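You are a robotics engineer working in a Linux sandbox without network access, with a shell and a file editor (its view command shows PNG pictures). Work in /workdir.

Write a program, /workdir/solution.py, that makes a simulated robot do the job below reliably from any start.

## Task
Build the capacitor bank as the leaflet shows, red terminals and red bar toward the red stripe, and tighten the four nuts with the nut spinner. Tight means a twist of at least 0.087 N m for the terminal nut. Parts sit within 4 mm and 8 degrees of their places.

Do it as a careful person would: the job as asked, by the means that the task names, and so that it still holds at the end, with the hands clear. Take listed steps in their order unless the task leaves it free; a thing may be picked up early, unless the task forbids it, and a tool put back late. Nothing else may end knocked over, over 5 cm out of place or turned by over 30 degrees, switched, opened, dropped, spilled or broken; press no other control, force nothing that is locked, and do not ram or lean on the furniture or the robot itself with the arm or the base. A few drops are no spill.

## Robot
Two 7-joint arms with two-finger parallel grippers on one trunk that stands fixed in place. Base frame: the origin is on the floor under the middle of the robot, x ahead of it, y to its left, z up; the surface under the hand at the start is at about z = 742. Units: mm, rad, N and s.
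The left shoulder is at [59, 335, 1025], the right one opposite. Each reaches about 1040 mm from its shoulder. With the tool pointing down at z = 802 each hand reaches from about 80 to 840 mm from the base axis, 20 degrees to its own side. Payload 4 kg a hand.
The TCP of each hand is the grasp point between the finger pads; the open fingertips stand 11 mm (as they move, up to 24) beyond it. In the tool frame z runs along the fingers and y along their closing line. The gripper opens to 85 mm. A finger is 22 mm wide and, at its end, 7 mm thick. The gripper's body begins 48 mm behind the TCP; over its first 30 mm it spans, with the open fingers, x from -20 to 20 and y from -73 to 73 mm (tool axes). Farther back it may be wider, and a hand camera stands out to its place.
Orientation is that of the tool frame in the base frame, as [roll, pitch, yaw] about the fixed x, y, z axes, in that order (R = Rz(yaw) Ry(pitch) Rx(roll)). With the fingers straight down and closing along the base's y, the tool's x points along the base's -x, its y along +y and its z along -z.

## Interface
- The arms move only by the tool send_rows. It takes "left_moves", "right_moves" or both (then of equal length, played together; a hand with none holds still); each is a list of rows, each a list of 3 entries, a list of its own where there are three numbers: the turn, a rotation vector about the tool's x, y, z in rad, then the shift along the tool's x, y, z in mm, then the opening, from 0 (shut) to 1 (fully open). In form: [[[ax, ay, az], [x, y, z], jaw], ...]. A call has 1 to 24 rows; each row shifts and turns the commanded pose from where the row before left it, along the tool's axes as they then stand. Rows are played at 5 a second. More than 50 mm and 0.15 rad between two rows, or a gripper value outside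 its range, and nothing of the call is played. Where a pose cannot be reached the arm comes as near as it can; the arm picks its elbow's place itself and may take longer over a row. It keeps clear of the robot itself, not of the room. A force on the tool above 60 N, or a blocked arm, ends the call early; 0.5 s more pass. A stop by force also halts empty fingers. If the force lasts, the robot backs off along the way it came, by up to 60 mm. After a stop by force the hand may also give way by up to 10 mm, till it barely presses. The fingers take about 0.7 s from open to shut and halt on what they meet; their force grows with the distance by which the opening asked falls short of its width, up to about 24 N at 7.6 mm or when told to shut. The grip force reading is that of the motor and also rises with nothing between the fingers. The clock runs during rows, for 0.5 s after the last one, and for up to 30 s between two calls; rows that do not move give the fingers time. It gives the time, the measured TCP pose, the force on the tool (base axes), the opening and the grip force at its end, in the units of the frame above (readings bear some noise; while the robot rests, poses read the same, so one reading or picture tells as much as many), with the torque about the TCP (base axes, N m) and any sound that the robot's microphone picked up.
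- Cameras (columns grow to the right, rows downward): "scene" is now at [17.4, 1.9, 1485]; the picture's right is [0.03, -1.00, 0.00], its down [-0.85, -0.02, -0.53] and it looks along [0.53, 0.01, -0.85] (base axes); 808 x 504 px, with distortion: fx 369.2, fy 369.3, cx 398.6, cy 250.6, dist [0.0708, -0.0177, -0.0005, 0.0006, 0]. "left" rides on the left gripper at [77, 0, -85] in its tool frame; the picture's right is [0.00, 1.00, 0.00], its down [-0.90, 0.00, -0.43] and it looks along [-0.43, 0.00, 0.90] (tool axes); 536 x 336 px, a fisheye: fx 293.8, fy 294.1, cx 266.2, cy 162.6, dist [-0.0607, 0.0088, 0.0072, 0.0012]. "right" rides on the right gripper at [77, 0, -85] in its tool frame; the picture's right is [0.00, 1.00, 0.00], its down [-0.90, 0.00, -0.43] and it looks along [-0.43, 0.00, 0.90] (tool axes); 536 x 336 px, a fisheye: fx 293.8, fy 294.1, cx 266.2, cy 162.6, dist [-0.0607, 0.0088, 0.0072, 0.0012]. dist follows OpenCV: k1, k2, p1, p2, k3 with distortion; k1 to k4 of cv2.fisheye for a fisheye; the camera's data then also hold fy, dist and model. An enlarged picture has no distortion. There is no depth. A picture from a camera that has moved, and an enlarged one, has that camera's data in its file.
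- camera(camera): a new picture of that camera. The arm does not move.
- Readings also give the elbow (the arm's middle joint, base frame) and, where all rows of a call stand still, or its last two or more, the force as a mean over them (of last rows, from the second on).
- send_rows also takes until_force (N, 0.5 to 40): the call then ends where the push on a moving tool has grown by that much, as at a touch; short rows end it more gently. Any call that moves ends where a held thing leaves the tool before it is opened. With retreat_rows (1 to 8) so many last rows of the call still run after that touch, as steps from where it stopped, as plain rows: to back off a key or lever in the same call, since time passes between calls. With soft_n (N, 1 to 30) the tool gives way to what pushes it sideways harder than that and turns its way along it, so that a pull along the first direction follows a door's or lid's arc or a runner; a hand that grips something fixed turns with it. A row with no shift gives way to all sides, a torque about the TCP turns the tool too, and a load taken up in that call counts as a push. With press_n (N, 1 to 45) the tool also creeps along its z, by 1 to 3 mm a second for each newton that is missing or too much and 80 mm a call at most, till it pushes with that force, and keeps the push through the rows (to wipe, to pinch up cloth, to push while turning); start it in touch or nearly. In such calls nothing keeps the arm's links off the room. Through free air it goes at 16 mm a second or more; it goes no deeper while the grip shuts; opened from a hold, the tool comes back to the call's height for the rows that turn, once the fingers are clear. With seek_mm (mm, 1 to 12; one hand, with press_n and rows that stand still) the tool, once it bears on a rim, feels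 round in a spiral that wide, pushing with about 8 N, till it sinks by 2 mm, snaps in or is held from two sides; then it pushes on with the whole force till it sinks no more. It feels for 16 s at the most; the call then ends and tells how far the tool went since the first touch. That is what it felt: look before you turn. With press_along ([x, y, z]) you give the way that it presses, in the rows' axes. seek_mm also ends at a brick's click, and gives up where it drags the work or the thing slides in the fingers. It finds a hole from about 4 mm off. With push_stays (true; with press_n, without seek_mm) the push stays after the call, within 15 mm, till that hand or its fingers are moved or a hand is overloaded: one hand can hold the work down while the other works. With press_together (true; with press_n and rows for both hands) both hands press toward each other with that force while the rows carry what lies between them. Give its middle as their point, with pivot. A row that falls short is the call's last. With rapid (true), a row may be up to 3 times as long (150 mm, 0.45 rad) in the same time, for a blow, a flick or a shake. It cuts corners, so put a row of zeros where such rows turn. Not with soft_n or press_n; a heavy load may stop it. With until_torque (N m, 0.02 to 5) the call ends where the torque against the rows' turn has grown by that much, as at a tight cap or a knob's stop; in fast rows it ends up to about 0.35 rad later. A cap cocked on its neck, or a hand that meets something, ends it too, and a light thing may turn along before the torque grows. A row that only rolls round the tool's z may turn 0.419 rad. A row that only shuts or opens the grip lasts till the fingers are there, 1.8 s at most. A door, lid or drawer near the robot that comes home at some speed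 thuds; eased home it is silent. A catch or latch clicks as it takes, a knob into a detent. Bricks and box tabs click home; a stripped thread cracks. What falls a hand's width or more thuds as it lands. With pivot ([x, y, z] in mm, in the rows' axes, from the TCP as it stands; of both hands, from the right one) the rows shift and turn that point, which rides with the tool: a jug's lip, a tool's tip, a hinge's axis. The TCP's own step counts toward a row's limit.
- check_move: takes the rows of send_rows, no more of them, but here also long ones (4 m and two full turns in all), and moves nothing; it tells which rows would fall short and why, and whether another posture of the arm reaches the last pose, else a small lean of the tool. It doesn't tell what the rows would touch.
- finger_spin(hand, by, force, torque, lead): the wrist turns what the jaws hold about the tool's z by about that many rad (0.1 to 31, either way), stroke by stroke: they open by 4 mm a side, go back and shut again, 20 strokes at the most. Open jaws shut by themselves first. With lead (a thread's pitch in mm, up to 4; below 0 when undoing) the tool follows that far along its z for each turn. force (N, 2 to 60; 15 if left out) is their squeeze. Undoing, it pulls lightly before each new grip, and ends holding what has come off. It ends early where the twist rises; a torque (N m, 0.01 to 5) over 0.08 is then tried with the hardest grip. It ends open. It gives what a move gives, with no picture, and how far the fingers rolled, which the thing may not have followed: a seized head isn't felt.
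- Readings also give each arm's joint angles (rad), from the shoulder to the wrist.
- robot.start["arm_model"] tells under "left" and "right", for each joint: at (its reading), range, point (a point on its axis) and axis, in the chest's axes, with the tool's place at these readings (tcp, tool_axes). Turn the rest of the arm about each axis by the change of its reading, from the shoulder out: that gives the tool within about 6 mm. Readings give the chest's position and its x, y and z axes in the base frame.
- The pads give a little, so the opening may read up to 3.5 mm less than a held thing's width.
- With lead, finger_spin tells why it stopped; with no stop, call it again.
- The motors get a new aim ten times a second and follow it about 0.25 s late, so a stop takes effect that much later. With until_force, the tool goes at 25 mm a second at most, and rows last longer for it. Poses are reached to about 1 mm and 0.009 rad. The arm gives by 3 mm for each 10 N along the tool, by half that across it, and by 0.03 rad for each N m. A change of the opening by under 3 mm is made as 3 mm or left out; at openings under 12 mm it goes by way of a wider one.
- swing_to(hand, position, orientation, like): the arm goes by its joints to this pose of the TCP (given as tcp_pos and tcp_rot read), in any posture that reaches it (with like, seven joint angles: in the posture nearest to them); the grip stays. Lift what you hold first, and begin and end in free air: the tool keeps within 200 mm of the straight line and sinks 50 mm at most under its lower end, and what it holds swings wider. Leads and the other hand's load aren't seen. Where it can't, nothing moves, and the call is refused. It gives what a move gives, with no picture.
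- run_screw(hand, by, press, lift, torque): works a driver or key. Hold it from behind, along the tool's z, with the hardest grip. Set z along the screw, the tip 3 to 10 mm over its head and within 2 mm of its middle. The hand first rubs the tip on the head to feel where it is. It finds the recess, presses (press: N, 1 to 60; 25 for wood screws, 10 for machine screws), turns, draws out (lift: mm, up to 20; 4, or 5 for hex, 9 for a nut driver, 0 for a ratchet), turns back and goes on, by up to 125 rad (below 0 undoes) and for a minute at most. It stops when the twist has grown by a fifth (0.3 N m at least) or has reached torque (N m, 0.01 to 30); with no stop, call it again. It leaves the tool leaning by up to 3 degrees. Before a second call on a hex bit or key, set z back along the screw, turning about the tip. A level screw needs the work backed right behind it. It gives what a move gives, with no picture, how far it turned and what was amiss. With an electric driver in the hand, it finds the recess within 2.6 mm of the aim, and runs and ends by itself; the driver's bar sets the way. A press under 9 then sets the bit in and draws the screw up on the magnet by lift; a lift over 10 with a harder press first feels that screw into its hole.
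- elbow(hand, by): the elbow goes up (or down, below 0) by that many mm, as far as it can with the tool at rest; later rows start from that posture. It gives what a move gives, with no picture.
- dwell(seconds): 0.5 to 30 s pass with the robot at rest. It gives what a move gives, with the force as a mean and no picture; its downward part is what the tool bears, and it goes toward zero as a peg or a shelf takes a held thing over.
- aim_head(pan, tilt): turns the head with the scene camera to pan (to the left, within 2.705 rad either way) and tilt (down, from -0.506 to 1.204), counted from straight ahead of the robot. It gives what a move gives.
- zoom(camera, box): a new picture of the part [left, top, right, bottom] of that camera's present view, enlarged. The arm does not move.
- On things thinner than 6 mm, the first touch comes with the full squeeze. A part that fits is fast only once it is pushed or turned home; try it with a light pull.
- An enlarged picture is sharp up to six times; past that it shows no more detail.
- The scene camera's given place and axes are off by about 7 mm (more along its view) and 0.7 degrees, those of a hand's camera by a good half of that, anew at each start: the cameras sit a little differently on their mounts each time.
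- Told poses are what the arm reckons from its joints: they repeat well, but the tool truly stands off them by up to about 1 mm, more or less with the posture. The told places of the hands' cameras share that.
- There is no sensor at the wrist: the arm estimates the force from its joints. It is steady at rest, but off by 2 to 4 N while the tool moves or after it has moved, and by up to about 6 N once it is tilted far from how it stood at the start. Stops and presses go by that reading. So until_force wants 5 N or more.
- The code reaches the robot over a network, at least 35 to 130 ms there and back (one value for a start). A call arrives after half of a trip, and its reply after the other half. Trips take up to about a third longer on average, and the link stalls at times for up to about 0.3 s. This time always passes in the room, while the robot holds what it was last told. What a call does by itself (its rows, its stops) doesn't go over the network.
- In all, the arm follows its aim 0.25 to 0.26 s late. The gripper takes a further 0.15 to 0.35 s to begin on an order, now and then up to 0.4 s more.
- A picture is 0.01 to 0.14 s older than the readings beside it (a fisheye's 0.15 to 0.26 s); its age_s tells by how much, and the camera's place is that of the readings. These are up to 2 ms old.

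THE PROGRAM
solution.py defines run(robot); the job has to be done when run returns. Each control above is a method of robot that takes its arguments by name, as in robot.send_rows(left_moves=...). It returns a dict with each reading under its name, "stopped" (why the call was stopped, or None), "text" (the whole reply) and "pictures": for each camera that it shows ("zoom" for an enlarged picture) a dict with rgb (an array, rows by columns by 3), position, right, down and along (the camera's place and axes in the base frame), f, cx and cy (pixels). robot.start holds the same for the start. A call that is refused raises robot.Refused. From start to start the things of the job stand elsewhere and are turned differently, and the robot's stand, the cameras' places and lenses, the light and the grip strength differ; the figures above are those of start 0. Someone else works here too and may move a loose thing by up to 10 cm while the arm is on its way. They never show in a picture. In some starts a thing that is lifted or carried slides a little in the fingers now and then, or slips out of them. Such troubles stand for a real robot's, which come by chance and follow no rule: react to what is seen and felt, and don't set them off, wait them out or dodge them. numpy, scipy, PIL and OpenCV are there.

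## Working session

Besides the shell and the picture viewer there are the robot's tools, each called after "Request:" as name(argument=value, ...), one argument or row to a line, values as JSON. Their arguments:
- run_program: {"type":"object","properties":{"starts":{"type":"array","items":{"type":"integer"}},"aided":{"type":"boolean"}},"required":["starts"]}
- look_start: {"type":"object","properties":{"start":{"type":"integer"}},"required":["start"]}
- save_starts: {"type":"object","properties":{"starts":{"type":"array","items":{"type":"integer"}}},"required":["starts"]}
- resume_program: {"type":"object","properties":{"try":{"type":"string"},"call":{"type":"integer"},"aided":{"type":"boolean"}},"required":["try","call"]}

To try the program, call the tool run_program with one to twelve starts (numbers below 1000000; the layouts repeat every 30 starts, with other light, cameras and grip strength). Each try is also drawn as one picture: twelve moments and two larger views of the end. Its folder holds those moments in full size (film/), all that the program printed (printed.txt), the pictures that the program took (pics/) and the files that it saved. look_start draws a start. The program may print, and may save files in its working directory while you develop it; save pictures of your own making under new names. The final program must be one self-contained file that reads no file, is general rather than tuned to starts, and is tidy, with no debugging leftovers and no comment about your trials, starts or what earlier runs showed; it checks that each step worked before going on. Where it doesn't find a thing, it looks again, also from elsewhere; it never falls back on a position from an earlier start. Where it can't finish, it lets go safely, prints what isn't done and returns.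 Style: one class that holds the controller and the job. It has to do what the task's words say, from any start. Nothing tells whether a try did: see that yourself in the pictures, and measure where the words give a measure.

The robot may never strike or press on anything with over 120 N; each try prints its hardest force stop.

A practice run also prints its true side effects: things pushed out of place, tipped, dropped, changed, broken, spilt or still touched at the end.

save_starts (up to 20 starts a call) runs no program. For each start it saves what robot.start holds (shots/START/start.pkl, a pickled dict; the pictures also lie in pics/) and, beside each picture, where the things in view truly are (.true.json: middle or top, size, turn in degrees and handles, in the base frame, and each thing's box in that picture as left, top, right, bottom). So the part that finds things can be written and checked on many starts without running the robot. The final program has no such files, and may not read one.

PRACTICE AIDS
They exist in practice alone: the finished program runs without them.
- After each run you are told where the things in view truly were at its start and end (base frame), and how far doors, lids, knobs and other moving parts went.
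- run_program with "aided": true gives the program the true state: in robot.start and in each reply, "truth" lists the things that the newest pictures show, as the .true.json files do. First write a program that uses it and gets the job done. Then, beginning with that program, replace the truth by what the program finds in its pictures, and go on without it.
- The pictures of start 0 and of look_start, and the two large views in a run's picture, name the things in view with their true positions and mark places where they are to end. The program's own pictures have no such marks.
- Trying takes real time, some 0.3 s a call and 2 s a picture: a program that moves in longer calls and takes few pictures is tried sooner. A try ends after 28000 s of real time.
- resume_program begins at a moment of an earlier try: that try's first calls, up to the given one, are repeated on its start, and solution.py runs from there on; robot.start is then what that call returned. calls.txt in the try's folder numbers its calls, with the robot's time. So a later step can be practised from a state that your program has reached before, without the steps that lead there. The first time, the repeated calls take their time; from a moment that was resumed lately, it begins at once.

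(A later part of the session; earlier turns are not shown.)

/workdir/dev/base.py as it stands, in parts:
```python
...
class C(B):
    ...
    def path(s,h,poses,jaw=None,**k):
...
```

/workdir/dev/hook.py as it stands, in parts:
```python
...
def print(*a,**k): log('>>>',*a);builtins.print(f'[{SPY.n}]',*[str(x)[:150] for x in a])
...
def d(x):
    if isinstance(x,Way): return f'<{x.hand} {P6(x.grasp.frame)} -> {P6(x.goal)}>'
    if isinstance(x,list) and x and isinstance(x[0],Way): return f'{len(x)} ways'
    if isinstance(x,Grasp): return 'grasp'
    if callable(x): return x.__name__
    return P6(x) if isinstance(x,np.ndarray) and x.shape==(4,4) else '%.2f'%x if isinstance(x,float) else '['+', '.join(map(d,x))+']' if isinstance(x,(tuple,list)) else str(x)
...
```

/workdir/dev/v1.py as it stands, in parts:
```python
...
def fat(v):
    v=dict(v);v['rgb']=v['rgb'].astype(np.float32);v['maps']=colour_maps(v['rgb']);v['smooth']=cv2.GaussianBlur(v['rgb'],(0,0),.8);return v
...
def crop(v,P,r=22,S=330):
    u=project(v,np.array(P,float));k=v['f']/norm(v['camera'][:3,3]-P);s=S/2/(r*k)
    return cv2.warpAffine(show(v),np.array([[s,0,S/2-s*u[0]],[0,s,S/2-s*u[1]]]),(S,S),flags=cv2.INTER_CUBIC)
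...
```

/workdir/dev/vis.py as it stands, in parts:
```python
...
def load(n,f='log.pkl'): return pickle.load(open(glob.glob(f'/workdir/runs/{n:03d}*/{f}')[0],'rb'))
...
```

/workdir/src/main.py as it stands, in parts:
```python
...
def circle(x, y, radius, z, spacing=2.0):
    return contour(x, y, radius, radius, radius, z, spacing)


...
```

```bash
cd /workdir && sed -n 1330,1610p src/main.py
```

```text
        hand, grasp = max(((hand, grasp) for hand in HANDS for grasp in grasps),
                          key=lambda option: ease_of(option[0], self.seats(name)[0] @ option[1]) + 0.1 * (option[0] == "left"))
        self.use(hand)
        self.opening[hand] = 64
        for tries_left in (2, 1, 0):
            self.aim(hand, self.seats(name)[0] @ grasp, ["plate"] + nuts)
            plate, first, second = self.things["plate"], *(self.things[nut][:2, 3] for nut in nuts)
            twist = wrap(np.arctan2(*(second - first)[::-1]) - np.pi / 2 - yaw_of(plate))
            if abs(twist - target) < near_enough or (not tries_left and abs(twist) < np.radians(7.5)):
                return
            if tries_left:
                middle = flat(*(first + second) / 2, plate[2, 3] + PLATE_TOP, yaw_of(plate))
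                before, after = (middle @ flat(0, 0, 0, half * np.clip(twist - target, -most, most)) @ grasp for half in (0.5, -0.5))
                self.travel(hand, before)
                self.settle(hand, lifted(before, 45))
                if self.approach(hand, before) < 2:
                    self.settle(hand, before)
                    self.grip(hand, 0)
                    self.play(hand, between(self.tool(hand), after, 5, 0.03))
                    self.grip(hand, 64)
                self.move(hand, lifted(self.tool(hand), 55), 15)
        raise RuntimeError(f"the {name} stands turned in its ring")

    # The nut spinner: one hand, the server, picks it up by its collar; the other, the driver, takes its handle from behind.

    def drives(self, hand):
        return hand in self.held and self.held[hand].name == "spinner" and self.held[hand].frame[2, 0] > 0.7

    def serving_pose(self, server, back=0.0):
        """The server's level pose while the spinner, socket down and beside the bank, changes hands; or that many mm behind it."""
        y = -80 if self.things["plate"][1, 3] > -25 else 30
        return backed(downward(410, y, TABLE + 288, SIDE[server] * np.radians(100)) @ frame(turn=(0, -np.pi / 2, 0)), back)

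    def waiting_pose(self, server):
        """The server's downward pose before and after that, clear of the driver."""
        return self.serving_pose(server, 250) @ frame(turn=(0, np.pi / 2, 0))

    def hand_over(self, taker, grasp, goal):
        """Shuts the taker's fingers on the spinner at goal; only if they have it, the other hand lets go and draws back."""
        giver = other_hand(taker)
        if self.approach(taker, goal) > 5:
            raise RuntimeError("the fingers met something on their way to the spinner")
        self.settle(taker, goal)
        if abs(self.grip(taker, 0) - grasp.width) > 4:
            raise RuntimeError("the spinner did not change hands")
        self.held[taker] = Hold(self.held.pop(giver).name, inv(grasp.frame), self.width(taker))
        self.grip(giver, grasp.opening)
        self.move(giver, backed(self.tool(giver), 70), 20)

    def take_spinner(self):
        """Gets the spinner into the driver's hand, and returns that hand."""
        for hand in filter(self.drives, HANDS):
            return hand
        distance = {hand: bearing(hand, self.things["plate"][:3, 3])[0] for hand in HANDS}
        driver = "left" if distance["left"] < max(590, distance["right"]) else "right"
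        server = other_hand(driver)
        self.fetch("spinner", [Way(server, GRASPS["spinner"][0], self.waiting_pose(server))])
        self.travel(server, self.waiting_pose(server))
        self.move(server, self.serving_pose(server))
        spinner = self.tool(server) @ self.check_hold(server)
        grasp = min(DRIVING_GRASPS, key=lambda option: abs(roll_of(driver, spinner @ option.frame)))
        self.opening[driver] = grasp.opening
        self.travel(driver, backed(spinner @ grasp.frame, 75))
        self.move(driver, backed(spinner @ grasp.frame, 75))
        self.hand_over(driver, grasp, spinner @ grasp.frame)
        self.move(server, self.waiting_pose(server))
        self.park(server)
        return driver

    def give_spinner_back(self, driver):
        """Hands the spinner back to the server, which lays it where it lay or, if it cannot reach there, aside."""
        server, grasp = other_hand(driver), GRASPS["spinner"][0]
        spinner = self.serving_pose(server) @ inv(grasp.frame)
        self.use(driver)
        self.travel(driver, spinner @ inv(self.held[driver].frame))
        self.move(driver, spinner @ inv(self.check_hold(driver)))
        self.opening[server] = grasp.opening
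        self.travel(server, self.waiting_pose(server))
        self.move(server, self.serving_pose(server, 70))
        self.hand_over(server, grasp, self.serving_pose(server))
        self.park(driver)
        self.move(server, self.waiting_pose(server))
        if ease_of(server, self.spinner_home @ grasp.frame) > 0:
            self.put_down(server, self.spinner_home)
        else:
            self.lay_aside(server)

    def lay_spinner_back(self):
        """Sees to it that the spinner lies where it lay."""
        for hand in filter(self.drives, HANDS):
            self.give_spinner_back(hand)
        for _ in range(3):
            self.find("spinner")
            miss = inv(self.spinner_home) @ self.things["spinner"]
            if norm(miss[:3, 3]) < 25 and abs(yaw_of(miss)) < 0.25:
                return
            self.put_down(self.fetch("spinner", ways_to("spinner", [self.spinner_home])).hand, self.spinner_home)
        raise RuntimeError("the spinner is not back in its place")

    # Tightening

    def note_idle_twist(self, hand):
        self.idle_twists[hand].append(self.readings[hand + "_wrist_torque"][2])

    def twist(self, hand):
        """The twist on the spinner: its noisy reading less what that reads without a load."""
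        return self.readings[hand + "_wrist_torque"][2] - np.mean(self.idle_twists[hand])

    def tip(self, hand):
        """The middle of the socket's rim in the tool's frame."""
        return place(self.held[hand].frame, SPINNER_TIP)

    def rim_height(self, hand):
        """How far the socket's rim is above the bars."""
        return place(self.tool(hand), self.tip(hand))[2] - self.things["plate"][2, 3] - BAR_TOP

    def gap(self, nut):
        """How far a nut is still above its bar, going by how far it has been turned."""
        return max(THREAD - self.turned[nut], 0) / (2 * np.pi)

    def feel_length(self, hand):
        """Sets the socket on the red bar's tab, to feel how far the spinner stands out; pictures do not show that well."""
        tab = place(self.seats("red bar")[0], TAB_TIP)
        self.travel(hand, rolled(hand, tab, WOUND_ROLL, self.tip(hand)))
        self.check_hold(hand)
        goal = rolled(hand, tab, WOUND_ROLL, self.tip(hand))
        self.move(hand, lifted(goal, 18), 15)
        if self.approach(hand, lifted(goal, -15), 6, 3) < 1:
            raise RuntimeError("the socket did not meet the bar's tab")
        self.play(hand, [self.tool(hand)] * 4, press_n=PUSH)
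        longer = self.rim_height(hand) - TAB_TIP[2] + BAR_THICKNESS
        self.held[hand] = self.held[hand]._replace(frame=frame((0, 0, longer)) @ self.held[hand].frame)

    def proves_tight(self, hand, nut, start):
        """Turns on in small steps until the twist's mean is clearly high or low; it takes more to believe it of a nut that is not yet due."""
        twists = []
        while len(twists) < 30 and self.turn_from(hand, start) < STROKE + 0.2:
            self.turn(hand, self.tip(hand), 0.04, 0.1, press_n=PUSH + 3)
            twists.append(self.twist(hand))
            early = self.turned[nut] + self.turn_from(hand, start) < THREAD + 0.3
            if len(twists) >= 7 and np.mean(twists[-7:]) > TIGHT + 0.12 * early:
                return True
            if len(twists) >= 4 and np.mean(twists[-4:]) < 0.1:
                break
        return False

    def draw_off(self, hand):
        """Lifts the socket off the nut, rocking it within its play: while it bears on the nut's corners, it takes the bank along.

        Two pictures tell whether the bank has stayed down; if not, it is set down again.
        """
        tip, parts = self.tip(hand), np.linspace(0, 1, 22)[1:]
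        for turn in (-SLACK, -0.08, 0.16, -0.08) + (-0.12, 0.24, -0.12) * 3:
            self.turn(hand, tip, turn, 0.1, press_n=PUSH)
            bottom = self.tool(hand)
            socket = place(bottom, tip)
            before = self.look(hand, socket, 40)
            self.play(hand, [lifted(bottom, 4 + 13 * part) @ frame(tip, (0, 0, 0.07 * np.sin(6 * np.pi * part))) @ frame(-tip) for part in parts])
            if rise_between(before, self.look(hand, socket, 40), socket) < 5:
                return
            self.play(hand, between(self.tool(hand), bottom, 4, 1))
        raise RuntimeError("the socket does not come off the nut")

    def stroke(self, hand, nut, start):
        """Sets the socket on the nut and turns until the stroke ends or the nut is tight; tells whether the socket sat as it should.

        If it stands on the nut, it circles a little to find the flats; till then it turns a loose nut by friction.
        """
        self.approach(hand, lifted(start, -13), 5, 2)
        for _ in range(5):
            left, wobble = STROKE - self.turn_from(hand, start), 1.2 * (self.rim_height(hand) > NUT_HEIGHT / 2)
            if nut not in self.tight and left > 0.2:
                limit = float(np.clip(TIGHT + 0.04 - self.twist(hand), 0.1, 0.4))
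                if self.turn(hand, self.tip(hand), left, 0.25, wobble, press_n=PUSH, until_torque=limit) and self.proves_tight(hand, nut, start):
                    self.tight.append(nut)
        self.turned[nut] += self.turn_from(hand, start) - SLACK
        rim = self.rim_height(hand)
        self.draw_off(hand)
        self.play(hand, between(self.tool(hand), lifted(self.tool(hand), 8), 8, 1))
        self.note_idle_twist(hand)
        return abs(rim) < 2 or (self.gap(nut) > 0 and abs(rim - self.gap(nut) - NUT_HEIGHT) < 2)

    def tighten(self, nut):
        """Runs a started nut down with the spinner until it is tight, measuring nut and spinner anew every few strokes."""
        if nut not in self.mounted:
            self.start_nut(nut)
        hand = self.take_spinner()
        self.use(hand)
        for _ in range(8):
            self.feel_length(hand)
            self.things[nut][2, 3] = self.things["plate"][2, 3] + BAR_TOP + self.gap(nut)
            if not self.sees(hand, rolled(hand, self.things[nut][:3, 3], WOUND_ROLL, self.tip(hand)), [nut]):
                self.mounted.remove(nut)
                raise RuntimeError(f"the {nut} is not seen on its stud")
            self.check_hold(hand)
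            start = rolled(hand, np.r_[self.things[nut][:2, 3], self.stud(nut)[2, 3] + 4], WOUND_ROLL, self.tip(hand))
            self.travel(hand, start)
            for height in (15, 10, 6, 3):
                self.move(hand, lifted(start, height))
                self.note_idle_twist(hand)
            for _ in range(5):
                sound = self.stroke(hand, nut, start)
                if nut in self.tight:
                    return
                if not sound:
                    break
                self.turn(hand, self.tip(hand), -self.turn_from(hand, start), 0.38)
                self.move(hand, lifted(start, 1))
                self.note_idle_twist(hand)
        self.give_spinner_back(hand)
        raise RuntimeError(f"the {nut} would not get tight")

    # The job

    def prepare(self):
        """Looks over the table, fits both hands' cameras to the empty plate, and the head's camera to theirs."""
        for hand in reversed(HANDS):
            self.find("plate", [hand])
        self.survey()
        position, camera = self.things["plate"][:3, 3], self.overview["camera"]
        score, glimpse = search(self.overview, "plate", position[:2] - 25, position[:2] + 25, position[2])[0]
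        if score > 0.45:
            self.correction["scene"] = inv(camera) @ frame(position - glimpse[:3, 3]) @ camera
            self.survey()

    def clear_hands(self):
        """Takes both hands aside, empty ones first, and has them lay down whatever they hold but the spinner's handle."""
        for hand in HANDS:
            if hand not in self.held and self.tool(hand)[2, 3] < PARKED - 10:
                if not self.opening[hand]:
                    self.grip(hand, self.width(hand) + 10)
                self.play(hand, between(self.tool(hand), backed(self.tool(hand), 70), 20, 0.13))
        for hand in sorted(HANDS, key=lambda each: (each in self.held, -self.tool(each)[2, 2])):
            if self.tool(hand)[2, 2] > -0.9 and self.tool(hand)[2, 3] > CRUISE + 40:
                self.move(hand, self.waiting_pose(hand))
            self.park(hand)
        for hand in HANDS:
            if hand in self.held and not self.drives(hand):
                self.lay_aside(hand)

    def finish(self):
        """Leaves both hands empty and clear of everything."""
        self.clear_hands()
        if self.held:
            self.lay_spinner_back()
        for hand in HANDS:
            self.park(hand)

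    def attempt(self, trials, step, *arguments):
        """Tries a step, beginning afresh after each trouble; tells whether it worked."""
        for trial in range(trials):
            try:
                if trial:
                    self.clear_hands()
                if trial and step not in (self.prepare, self.finish):
                    self.find("plate")
                step(*arguments)
                return True
            except (RuntimeError, self.robot.Refused) as trouble:
                print("Trouble:", trouble)
        return False

    def work(self):
        steps = [("finding the plate", 4, self.prepare)]
        steps += [(f"mounting the {name}", 8, self.install, name) for name in CAPACITORS + ("barrier",) + BARS]
        steps += [(f"starting {nut}", 8, self.start_nut, nut) for nut in STUDS]
        straightening = [(f"straightening the {name}", 2, self.straighten, name) for name in CAPACITORS]
        steps += straightening + [(f"tightening {nut}", 8, self.tighten, nut) for nut in STUDS]
        steps += [("laying the spinner back", 8, self.lay_spinner_back)] + straightening
        while steps and self.attempt(*steps[0][1:]):
            steps.pop(0)
        undone = [step[0] for step in steps] + ([] if self.attempt(4, self.finish) else ["clearing the hands"])
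        print("Not done: " + "; ".join(undone) if undone else "The bank is built and its four nuts are tight.")


def run(robot):
    Builder(robot).work()
```

```bash
cd /workdir && cat dev/v1.py && echo ------- && cat dev/v3.py && echo ------ && cat dev/hook.py && echo ----- && cat dev/x13.py && cat dev/x7.py && ls runs | tail -14
```

```text
import sys,pickle,glob;sys.path[:0]=['/workdir/src']
from main import *
def fat(v):
    v=dict(v);v['rgb']=v['rgb'].astype(np.float32);v['maps']=colour_maps(v['rgb']);v['smooth']=cv2.GaussianBlur(v['rgb'],(0,0),.8);return v
def show(v): return np.clip(v['rgb'][...,::-1]*100,0,255).astype(np.uint8)
def crop(v,P,r=22,S=330):
    u=project(v,np.array(P,float));k=v['f']/norm(v['camera'][:3,3]-P);s=S/2/(r*k)
    return cv2.warpAffine(show(v),np.array([[s,0,S/2-s*u[0]],[0,s,S/2-s*u[1]]]),(S,S),flags=cv2.INTER_CUBIC)
if __name__=='__main__':
    rows=[]
    for run,P in(('026_start187',(684,73,747)),('026_start193',(664,197,747)),('026_start194',(334,102,749)),('026_start210',(471,29,837))):
        c=[]
        for f in sorted(glob.glob(f'/workdir/runs/{run}/c*.pkl')):
            d=pickle.load(open(f,'rb'));v=d[0];u=project(v,np.array(P,float))
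            if 'nut' in d[2] and (u>30).all() and (u<np.array(v['rgb'].shape[1::-1])-30).all() and any(norm(np.array(t.get('centre',(0,0,0)))-P)<3 for t in d[-1]): c.append((f,v))
        print(run,[f[-8:-4] for f,_ in c])
        ims=[crop(fat(v),P) for _,v in c[:5]]
        rows.append(np.hstack(ims+[np.zeros((330,330,3),np.uint8)]*(5-len(ims))))
    cv2.imwrite('/tmp/r.png',np.vstack(rows))
-------
# candidates of saved nut views with the present rules
import sys,pickle,glob;sys.path[:0]=['/workdir/src','/workdir/dev']
from v1 import *
import main,re
src=open('/workdir/src/main.py').read();exec(re.sub(r'score > \(0\.8\d* if small','score > (0.75 if small',src),main.__dict__)
from multiprocessing import Pool
def one(f):
    v,hand,name,pos,span,level,things,mounted,truth=pickle.load(open(f,'rb'))
    if 'nut' not in name: return []
    b=main.Builder.__new__(main.Builder);b.things=things;b.level={hand:level};b.mounted=mounted;b.fallen=set();v=fat(v);o=[]
    nuts=[t for t in truth if t['name']=='terminal nut']
    for kind in('nut','fallen nut'):
        for s,P in b.candidates(hand,v,name,kind,pos,span):
            t=min(nuts,key=lambda t:norm(P[:3,3]-t['centre']),default=None);d=norm(P[:3,3]-t['centre']) if t else 999
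            o.append(('close' if span<50 else 'wide',kind,('TRUE' if d<10 else 'false')+(' edge' if d<10 and 45<t['tilt']<135 else ''),round(s,2),f[18:],tuple(int(x) for x in P[:3,3])))
    return o
if __name__=='__main__':
    fs=sorted(glob.glob('/workdir/runs/02[46]*/c*.pkl'));print(len(fs))
    R=sum(Pool(2).map(one,fs),[]);pickle.dump(R,open('/tmp/v3.pkl','wb'))
    import collections;G=collections.defaultdict(list)
    for r in R: G[r[:3]].append(r[3:])
    for k in sorted(G):
        x=sorted(G[k],reverse=k[2]=='false');print(k,len(x),np.histogram([a[0] for a in x],[.75,.8,.84,.88,.92,.96,2])[0]);seen=set()
        for a in x:
            key=(a[1][:8],a[2][0]//15,a[2][1]//15)
            if key not in seen and len(seen)<5: seen.add(key);print('     ',*a)
------


import pickle,time,traceback,os,glob,sys,builtins
np.set_printoptions(precision=2,suppress=True,linewidth=220)
T0=real();LIMIT=7800
import warnings;warnings.simplefilter('ignore')
LOG=open('log.txt','a');SPY=None
def log(*a): builtins.print(*a,file=LOG,flush=True)
def print(*a,**k): log('>>>',*a);builtins.print(f'[{SPY.n}]',*[str(x)[:150] for x in a])
def said(r): return [l.replace('; the commanded pose is now the measured one','')[:200] for l in r['text'].split('\n') if l and not l.startswith(('left','right','t:','chest','head','truth'))]
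class Spy:
    def __init__(s,r,n=0):
        global SPY
        s._r=r;s.start=s.last=r.start;s.Refused=r.Refused;s.n=n;s.t=r.start['t'];SPY=s;s.truth=[]
    def __getattr__(s,k):
        f=getattr(s._r,k)
        def g(**a):
            if real()-T0>LIMIT: raise SystemError('real-time limit of the trial')
            r=f(**a);s.last=r;s.n+=1;s.t=r.get('t',s.t)
            t=r.get('truth')
            if t: s.truth=t.get('things',[]) if isinstance(t,dict) else t
            if (r.get('stopped') and 'until_force' not in a and 'until_torque' not in a) or 'seek_mm' in a or 'heard' in r['text'] or 'left the tool' in r['text']:
                log(f'   [{s.n}] {k}',{x:y for x,y in a.items() if x in('seek_mm','press_n','until_force','until_torque')},'=>',said(r),stack())
            return r
        return g
def stack(): return '/'.join(f.name for f in traceback.extract_stack() if hasattr(Builder,f.name) and f.name not in('work','attempt','call','play','follow'))
def P6(T): return '(%.1f %.1f %.1f | %.1f %.1f %.1f)'%(*T[:3,3],*np.degrees(Rotation.from_matrix(T[:3,:3]).as_euler('xyz')))
def show(v): return np.clip(v['rgb'][...,::-1]*100,0,255).astype(np.uint8)
def overlay(v,kind,pose,blockers=(),sc=2):
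    P,px,n,c=find_edges(v,kind,pose,0.7,list(blockers))
    im=cv2.resize(show(v),None,fx=sc,fy=sc,interpolation=cv2.INTER_CUBIC)
    u=project(v,place(pose,P));m=abs(((u-px)*n).sum(1))
    for a,cc,mm in zip(u,c,m): cv2.circle(im,tuple(int(x) for x in np.round((a+.5)*sc-.5)),2,(0,255,0) if cc>.3 and mm<.45 else (255,0,255),-1)
    return cv2.resize(im,None,fx=1/sc,fy=1/sc,interpolation=cv2.INTER_AREA)
def slim(v): return {k:(x.astype(np.float16) if k=='rgb' else x) for k,x in v.items() if k not in('maps','smooth')}
def fat(v):
    v=dict(v);v['rgb']=v['rgb'].astype(np.float32);v['maps']=colour_maps(v['rgb']);v['smooth']=cv2.GaussianBlur(v['rgb'],(0,0),.8);return v
TN={'capacitor clamp plate':'plate','brown stud capacitor':'capacitor','cream insulating barrier':'barrier','red bus bar':'red bar','blue bus bar':'blue bar','wooden peg holder':'holder','nut spinner':'spinner','terminal nut':'nut'}
def tstr(t): return '%s(%d,%d,%d|%d,%d)'%(TN[t['name']],*t['centre'],t.get('yaw',0),t.get('tilt',0))
def near(kind,P):
    c=[t for t in SPY.truth if TN.get(t['name'])==kind and 'centre' in t]
    return 'T:'+tstr(min(c,key=lambda t:norm(np.array(t['centre'])-P))) if c else ''
def tr(*kinds): return ' '.join(tstr(t) for t in SPY.truth if t['name'] in TN and 'centre' in t and (not kinds or TN[t['name']] in kinds))
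_locate=locate;BEST={}
def locate(views,kind,guess,spread,wide,axes,blockers=()):
    r=_locate(views,kind,guess,spread,wide,axes,blockers);n=SPY.n;tag=f'f{n:04d}_{kind.replace(" ","")}'
    log(f'   [{n}] fit {kind} q={r[1]:.2f} {P6(r[0])} d={P6(inv(guess)@r[0])}',near(kind,r[0][:3,3]))
    if r[1]>BEST.get(tag,-1):
        BEST[tag]=r[1];cv2.imwrite(tag+'.jpg',overlay(views[-1],kind,r[0],blockers))
        if r[1]<.8: pickle.dump(([slim(v) for v in views],kind,guess,spread,wide,axes,blockers,r),open(tag+'.pkl','wb'))
        elif os.path.exists(tag+'.pkl'): os.remove(tag+'.pkl')
    return r
_candidates=Builder.candidates
def candidates(self,hand,view,name,kind,position,span):
    r=_candidates(self,hand,view,name,kind,position,span);n=SPY.n
    log(f'   [{n}] candidates {kind} at {position[:2].round()}:',*['%.2f(%d,%d,%d|%d)'%(s,*P[:3,3],np.degrees(yaw_of(P))) for s,P in r],tr(kind_of(name)))
    if 'fallen' in kind or 'nut' in kind or not r:
        pickle.dump((slim(view),hand,name,position,span,self.level[hand],dict(self.things),list(self.mounted),SPY.truth),open(f'c{n:04d}.pkl','wb'));cv2.imwrite(f'c{n:04d}.jpg',show(view))
    return r
Builder.candidates=candidates
def d(x):
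    if isinstance(x,Way): return f'<{x.hand} {P6(x.grasp.frame)} -> {P6(x.goal)}>'
    if isinstance(x,list) and x and isinstance(x[0],Way): return f'{len(x)} ways'
    if isinstance(x,Grasp): return 'grasp'
    if callable(x): return x.__name__
    return P6(x) if isinstance(x,np.ndarray) and x.shape==(4,4) else '%.2f'%x if isinstance(x,float) else '['+', '.join(map(d,x))+']' if isinstance(x,(tuple,list)) else str(x)
def trace(name):
    f=getattr(Builder,name)
    def g(self,*a,**k):
        r=f(self,*a,**k);who=sys._getframe(1).f_code.co_name
        if (name,who) in(('approach','stroke'),('plan','relocate')): return r
        h=a[0] if a and isinstance(a[0],str) and a[0] in HANDS else None;more=[]
        if name in('approach','grip'): more=['F',self.readings[h+'_force'],'w',self.readings[h+'_width']]
        if name=='check_hold' and self.held[h].name=='spinner': more=[place(r,SPINNER_TIP)]
        if name=='calibrate': more=[P6(self.correction[h]),self.level[h]]
        if name=='survey': more=[' '.join('%s(%d,%d|%d)'%(n,*P[:2,3],np.degrees(yaw_of(P))) for n,P in self.things.items() if n not in self.mounted),'\n        truth',tr()]
        if name=='plan': a=a[:1]
        log(f'[{SPY.n} t{SPY.t:.0f} r{real()-T0:.0f}] {name}',*[d(x) for x in a if not isinstance(x,dict)],'->',d(r),*more)
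        return r
    setattr(Builder,name,g)
for _n in('survey','sight','examine','calibrate','plan','pick','approach','grip','check_hold','insert','confirm','put_down','relocate','take_spinner','give_spinner_back','hand_over','sees','clear_hands'):
    if hasattr(Builder,_n): trace(_n)
def mark(b,tag=''):
    b.call('dwell',seconds=.5)
    s={k:v for k,v in b.__dict__.items() if k not in('robot','readings')};s['held']={h:tuple(x) for h,x in b.held.items()}
    if s.get('overview'): s['overview']=slim(s['overview'])
    pickle.dump(s,open(f'state{SPY.n}.pkl','wb'));log(f'=== MARK {tag} call {SPY.n} t {SPY.t} r {real()-T0:.0f}')
def begin(robot,resume=None):
    if robot.start['t']<1: return Builder(Spy(robot))
    run_,n=resume
    b=Builder.__new__(Builder);b.__dict__.update(pickle.load(open(glob.glob(f'/workdir/runs/{run_}*/state{n}.pkl')[0],'rb')))
    b.held={h:Hold(*x) for h,x in b.held.items()}
    if b.overview: b.overview=fat(b.overview)
    b.__dict__.setdefault('idle_twists',{h:[] for h in HANDS});b.__dict__.setdefault('turned',Counter({n:2*np.pi for n in STUDS if n in b.mounted}))
    b.robot=Spy(robot,n);b.readings=robot.start;return b
def snap(b,cam,tag,point=None,radius=60):
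    v=b.look(cam,point,radius) if cam in HANDS else b.zoom('scene',point)
    cv2.imwrite(f's{SPY.n:04d}_{tag}.png',show(v));pickle.dump(slim(v),open(f's{SPY.n:04d}_{tag}.pkl','wb'));return v
def scenebox(b,P,w=70):
    u=project(b.overview,P);L=b.lens['scene'];c=(u-b.overview['centre'])/b.overview['f'];c=c*(1+.07*(c@c))*L['f']+[L['cx'],L['cy']]
    return [c[0]-w,c[1]-w*.62,c[0]+w,c[1]+w*.62]
def st(b,h,tag,ref=np.eye(4)):
    r=b.readings;log(f'[{SPY.n} t{SPY.t:.0f}] {tag}',P6(inv(ref)@b.tool(h)),'F',r[h+'_force'],'T',r[h+'_wrist_torque'],'w',r[h+'_width'],'q',r[h+'_joint angles'])
def ticket():
    for i in range(99):
        try: os.close(os.open(f'/workdir/dev/tickets/{i}',os.O_CREAT|os.O_EXCL));return i
        except FileExistsError: pass
_stroke=Builder.stroke
def tnut(b,nut):
    c=[t for t in SPY.truth if t['name']=='terminal nut' and 'centre' in t and norm(np.array(t['centre'][:2])-b.things[nut][:2,3])<12]
    k=[t for t in SPY.truth if TN.get(t['name'])=='capacitor' and c and norm(np.array(t['centre'][:2])-c[0]['centre'][:2])<16]
    return '%d/%d'%(c[0]['centre'][2],(c[0]['yaw']-k[0]['yaw']+180)%360-180) if k else '-'
RISE=[]
_rise=rise_between
def rise_between(before,after,middle):
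    points=middle+grid(range(-25,26),range(-25,26),[0])[None]
    seen=sample(before['smooth'],project(before,points))
    e=np.array([abs(sample(after['smooth'],project(after,points+(0,0,rise)))-seen).mean() for rise in range(14)])
    r=_rise(before,after,middle);RISE.append('R%d(%d/%d/%d)'%(r,*(1000*e[[0,4,10]])))
    if r>0 or SPY.n%7==0 or SAVE_ALL:
        a,b=show(before),show(after);H=min(len(a),len(b));cv2.imwrite(f'r{SPY.n:04d}_{r}.jpg',np.hstack([a[:H],b[:H]]))
        if r>0 or SAVE_ALL: pickle.dump((slim(before),slim(after),middle),open(f'r{SPY.n:04d}.pkl','wb'))
    return r
SAVE_ALL=False
def stroke(self,hand,nut,start):
    notes=[];play=self.play;r=None;tip=self.tip(hand);before=tnut(self,nut)
    def spy(h,poses,**o):
        notes.extend(RISE);RISE.clear()
        s=play(h,poses,**o);z=(place(self.tool(h),tip)-place(start,tip));z[2]=self.rim_height(h);who=[sys._getframe(k).f_code.co_name for k in(1,2)]
        if 'proves_tight' in who: notes.append('%.2f:%s'%(self.twist(h),tnut(self,nut)[4:]))
        elif who[0]=='draw_off': notes.append('up%.1f<%s>F%.0f'%(z[2],tnut(self,nut),self.readings[h+'_force'][2]))
        elif 'until_force' in o: notes.append('L(%.1f %.1f %.1f)'%(*z,))
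        elif 'until_torque' in o: notes.append('T(%.1f %.1f %.1f)%s%.2f'%(*z,'@%.2f!'%self.turn_from(h,start) if s else '',self.twist(h)))
        elif o: notes.append('U%.1f<%s>%.2f'%(z[2],tnut(self,nut)[4:],self.twist(h)))
        return s
    self.play=spy
    try: r=_stroke(self,hand,nut,start)
    finally:
        del self.play
        log(f'[{SPY.n} t{SPY.t:.0f} r{real()-T0:.0f}] stroke {nut}',before,*notes,'idle %.2f'%np.mean(self.idle_twists[hand]),tnut(self,nut),tr('plate'),'due%+d'%np.degrees(self.turned[nut]-THREAD),r,'TIGHT'*(nut in self.tight))
    return r
Builder.stroke=stroke
_feel=Builder.feel_length
def feel_length(self,hand):
    a=self.tip(hand);_feel(self,hand);log(f'   [{SPY.n}] feel_length',a,'->',self.tip(hand))
Builder.feel_length=feel_length
-----
_attempt=Builder.attempt
def attempt(self,trials,step,*a):
    r=_attempt(self,trials,step,*a);mark(self,f'{step.__name__} {a} {r}');return r
Builder.attempt=attempt
PLAN=[]
_play=Builder.play
def play(self,hand,poses,**o):
    if hand in self.held and not o and PLAN and len(poses)>1 and norm((poses[-1]-self.tool(hand))[:3,3])>15:
        for p in PLAN:
            if p[0]==self.held[hand].name and stack().endswith(p[1]):
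                PLAN.remove(p);k=max(1,int(len(poses)*p[2]));_play(self,hand,poses[:k]);w=self.width(hand)
                log(f'[{SPY.n}] PROVOKE',p,P6(self.tool(hand)))
                self.robot.send_rows(**{hand+'_moves':[[[0,0,0],[0,0,0],(w+14)/85]]*4+[[[0,0,0],[0,0,0],0]]*4})
                return _play(self,hand,poses[k:] or poses[-1:])
    return _play(self,hand,poses,**o)
Builder.play=play
def run(robot):
    global LIMIT;LIMIT=7300
    sys.path.insert(0,'/workdir/dev');import lay
    t=robot.start['truth'];t=t.get('things',[]) if isinstance(t,dict) else t
    pl=lambda ts:np.array(next(x['centre'] for x in ts if 'plate' in x['name'])[:2])
    try: k=min(range(15),key=lambda s:norm(pl(lay.things(s))-pl(t)))
    except Exception as e: k=-1;log(repr(e))
    L,T='pick/move','sees/travel'
    PLAN[:]={12:[('nut 1',L,.5),('nut 2',T,.5),('nut 3',L,1),('nut 4',T,.8)],
      13:[('nut 1',T,.3),('nut 2',L,1),('nut 3',T,.7),('nut 4',L,.5)],
      14:[('nut 1',T,.6),('nut 2',T,.2),('nut 3',L,.5),('nut 4',T,.9)],
      0:[('spinner','take_spinner/travel',.7),('spinner','feel_length/travel',.4)],
      2:[('spinner','take_spinner/move',.5),('spinner','give_spinner_back/travel',.6)],
      5:[('spinner',L,1),('spinner','take_spinner/move',.9),('spinner','put_down/travel',.5)]}.get(k,[])
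    log('layout',k,PLAN)
    try: begin(robot).work()
    except Exception as e: log(traceback.format_exc());print('EXC',repr(e))
_attempt=Builder.attempt
def attempt(self,trials,step,*a):
    r=_attempt(self,trials,step,*a);mark(self,f'{step.__name__} {a} {r}');return r
Builder.attempt=attempt
def run(robot):
    try: begin(robot).work()
    except Exception as e: log(traceback.format_exc());print('EXC',repr(e))
024_start191
025_start161
026_start181
026_start183
026_start184
026_start187
026_start188
026_start189
026_start192
026_start193
026_start194
026_start210
026_start212
026_start215
```

```bash
cd /workdir && cat > dev/v9.py <<'E'
import sys,pickle,glob;sys.path[:0]=['/workdir/src','/workdir/dev']
from v1 import *
R=pickle.load(open('/tmp/v3.pkl','rb'))
x=sorted([r for r in R if r[2]=='false' and r[3]>=.86],key=lambda r:-r[3]);seen=set();ims=[]
for r in x:
    key=(r[0],r[4][:8],r[5][0]//20,r[5][1]//20)
    if key in seen: continue
    seen.add(key)
    f=glob.glob('/workdir/runs/*'+r[4])[0];d=pickle.load(open(f,'rb'))
    im=crop(fat(d[0]),np.array(r[5])+(0,0,5),35,220)
    cv2.putText(im,f'{len(ims)} {r[0][0]} {r[1][0]} {r[3]} {r[4][5:8]}/{r[4][-8:-4]}',(2,14),0,.45,(0,255,255),1);cv2.circle(im,(110,110),25,(255,0,255),1);ims.append(im);print(len(ims)-1,r,'spinner' in d[6] and d[6]['spinner'][:2,3].round(),[t['centre'] for t in d[-1] if t['name']=='nut spinner'])
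    if len(ims)==24: break
ims+=[np.zeros_like(ims[0])]*(24-len(ims))
cv2.imwrite('/tmp/r.png',np.vstack([np.hstack(ims[i:i+6]) for i in range(0,24,6)]))
E
python3 dev/v9.py
```

```text
0 ('wide', 'fallen nut', 'false', np.float64(1.02), 'start210/c0537.pkl', (478, 83, 741)) [ 476. -228.] [[492.0, -218.0, 757.0]]
1 ('close', 'fallen nut', 'false', np.float64(0.98), 'start183/c0673.pkl', (305, -147, 741)) False [[314.0, -144.0, 754.0]]
2 ('close', 'fallen nut', 'false', np.float64(0.98), 'start187/c0751.pkl', (509, -292, 741)) [ 494. -280.] [[516.0, -293.0, 757.0]]
3 ('wide', 'fallen nut', 'false', np.float64(0.98), 'start192/c0378.pkl', (365, -101, 741)) [ 432. -366.] [[451.0, -367.0, 757.0]]
4 ('close', 'fallen nut', 'false', np.float64(0.98), 'start194/c0785.pkl', (418, -25, 741)) False [[413.0, -24.0, 757.0]]
5 ('wide', 'fallen nut', 'false', np.float64(0.97), 'start210/c0447.pkl', (391, 113, 741)) [ 476. -228.] [[492.0, -218.0, 757.0]]
6 ('wide', 'fallen nut', 'false', np.float64(0.97), 'start215/c0370.pkl', (350, -11, 741)) [ 544. -364.] [[564.0, -356.0, 757.0]]
7 ('close', 'fallen nut', 'false', np.float64(0.96), 'start183/c0841.pkl', (333, -154, 741)) False [[339.0, -152.0, 754.0]]
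8 ('wide', 'fallen nut', 'false', np.float64(0.95), 'start183/c0629.pkl', (566, 106, 741)) False [[314.0, -144.0, 754.0]]
9 ('wide', 'fallen nut', 'false', np.float64(0.95), 'start194/c0781.pkl', (418, -24, 741)) False [[413.0, -24.0, 757.0]]
10 ('close', 'fallen nut', 'false', np.float64(0.93), 'start183/c0558.pkl', (398, -144, 741)) False [[321.0, -140.0, 757.0]]
11 ('close', 'fallen nut', 'false', np.float64(0.93), 'start183/c0935.pkl', (334, -210, 741)) False [[340.0, -205.0, 754.0]]
12 ('wide', 'fallen nut', 'false', np.float64(0.93), 'start187/c0783.pkl', (508, -290, 741)) [ 494. -280.] [[516.0, -293.0, 757.0]]
13 ('close', 'fallen nut', 'false', np.float64(0.93), 'start194/c0751.pkl', (377, -353, 741)) [ 338. -340.] [[354.0, -350.0, 757.0]]
14 ('close', 'fallen nut', 'false', np.float64(0.93), 'start210/c0598.pkl', (382, -142, 741)) False [[388.0, -147.0, 757.0]]
15 ('wide', 'fallen nut', 'false', np.float64(0.91), 'start183/c0837.pkl', (331, -156, 741)) False [[339.0, -152.0, 754.0]]
16 ('wide', 'fallen nut', 'false', np.float64(0.91), 'start187/c0733.pkl', (579, -296, 742)) [ 494. -280.] [[516.0, -293.0, 757.0]]
17 ('wide', 'fallen nut', 'false', np.float64(0.91), 'start194/c0781.pkl', (349, -24, 741)) False [[413.0, -24.0, 757.0]]
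18 ('wide', 'fallen nut', 'false', np.float64(0.9), 'start187/c0747.pkl', (593, -297, 741)) [ 494. -280.] [[516.0, -293.0, 757.0]]
19 ('wide', 'fallen nut', 'false', np.float64(0.9), 'start194/c0781.pkl', (365, -24, 741)) False [[413.0, -24.0, 757.0]]
20 ('wide', 'fallen nut', 'false', np.float64(0.89), 'start183/c0669.pkl', (305, -147, 741)) False [[314.0, -144.0, 754.0]]
21 ('wide', 'fallen nut', 'false', np.float64(0.89), 'start183/c0837.pkl', (404, -154, 741)) False [[339.0, -152.0, 754.0]]
22 ('wide', 'fallen nut', 'false', np.float64(0.89), 'start194/c0781.pkl', (382, -24, 741)) False [[413.0, -24.0, 757.0]]
23 ('wide', 'fallen nut', 'false', np.float64(0.89), 'start194/c0781.pkl', (339, -24, 741)) False [[413.0, -24.0, 757.0]]
```

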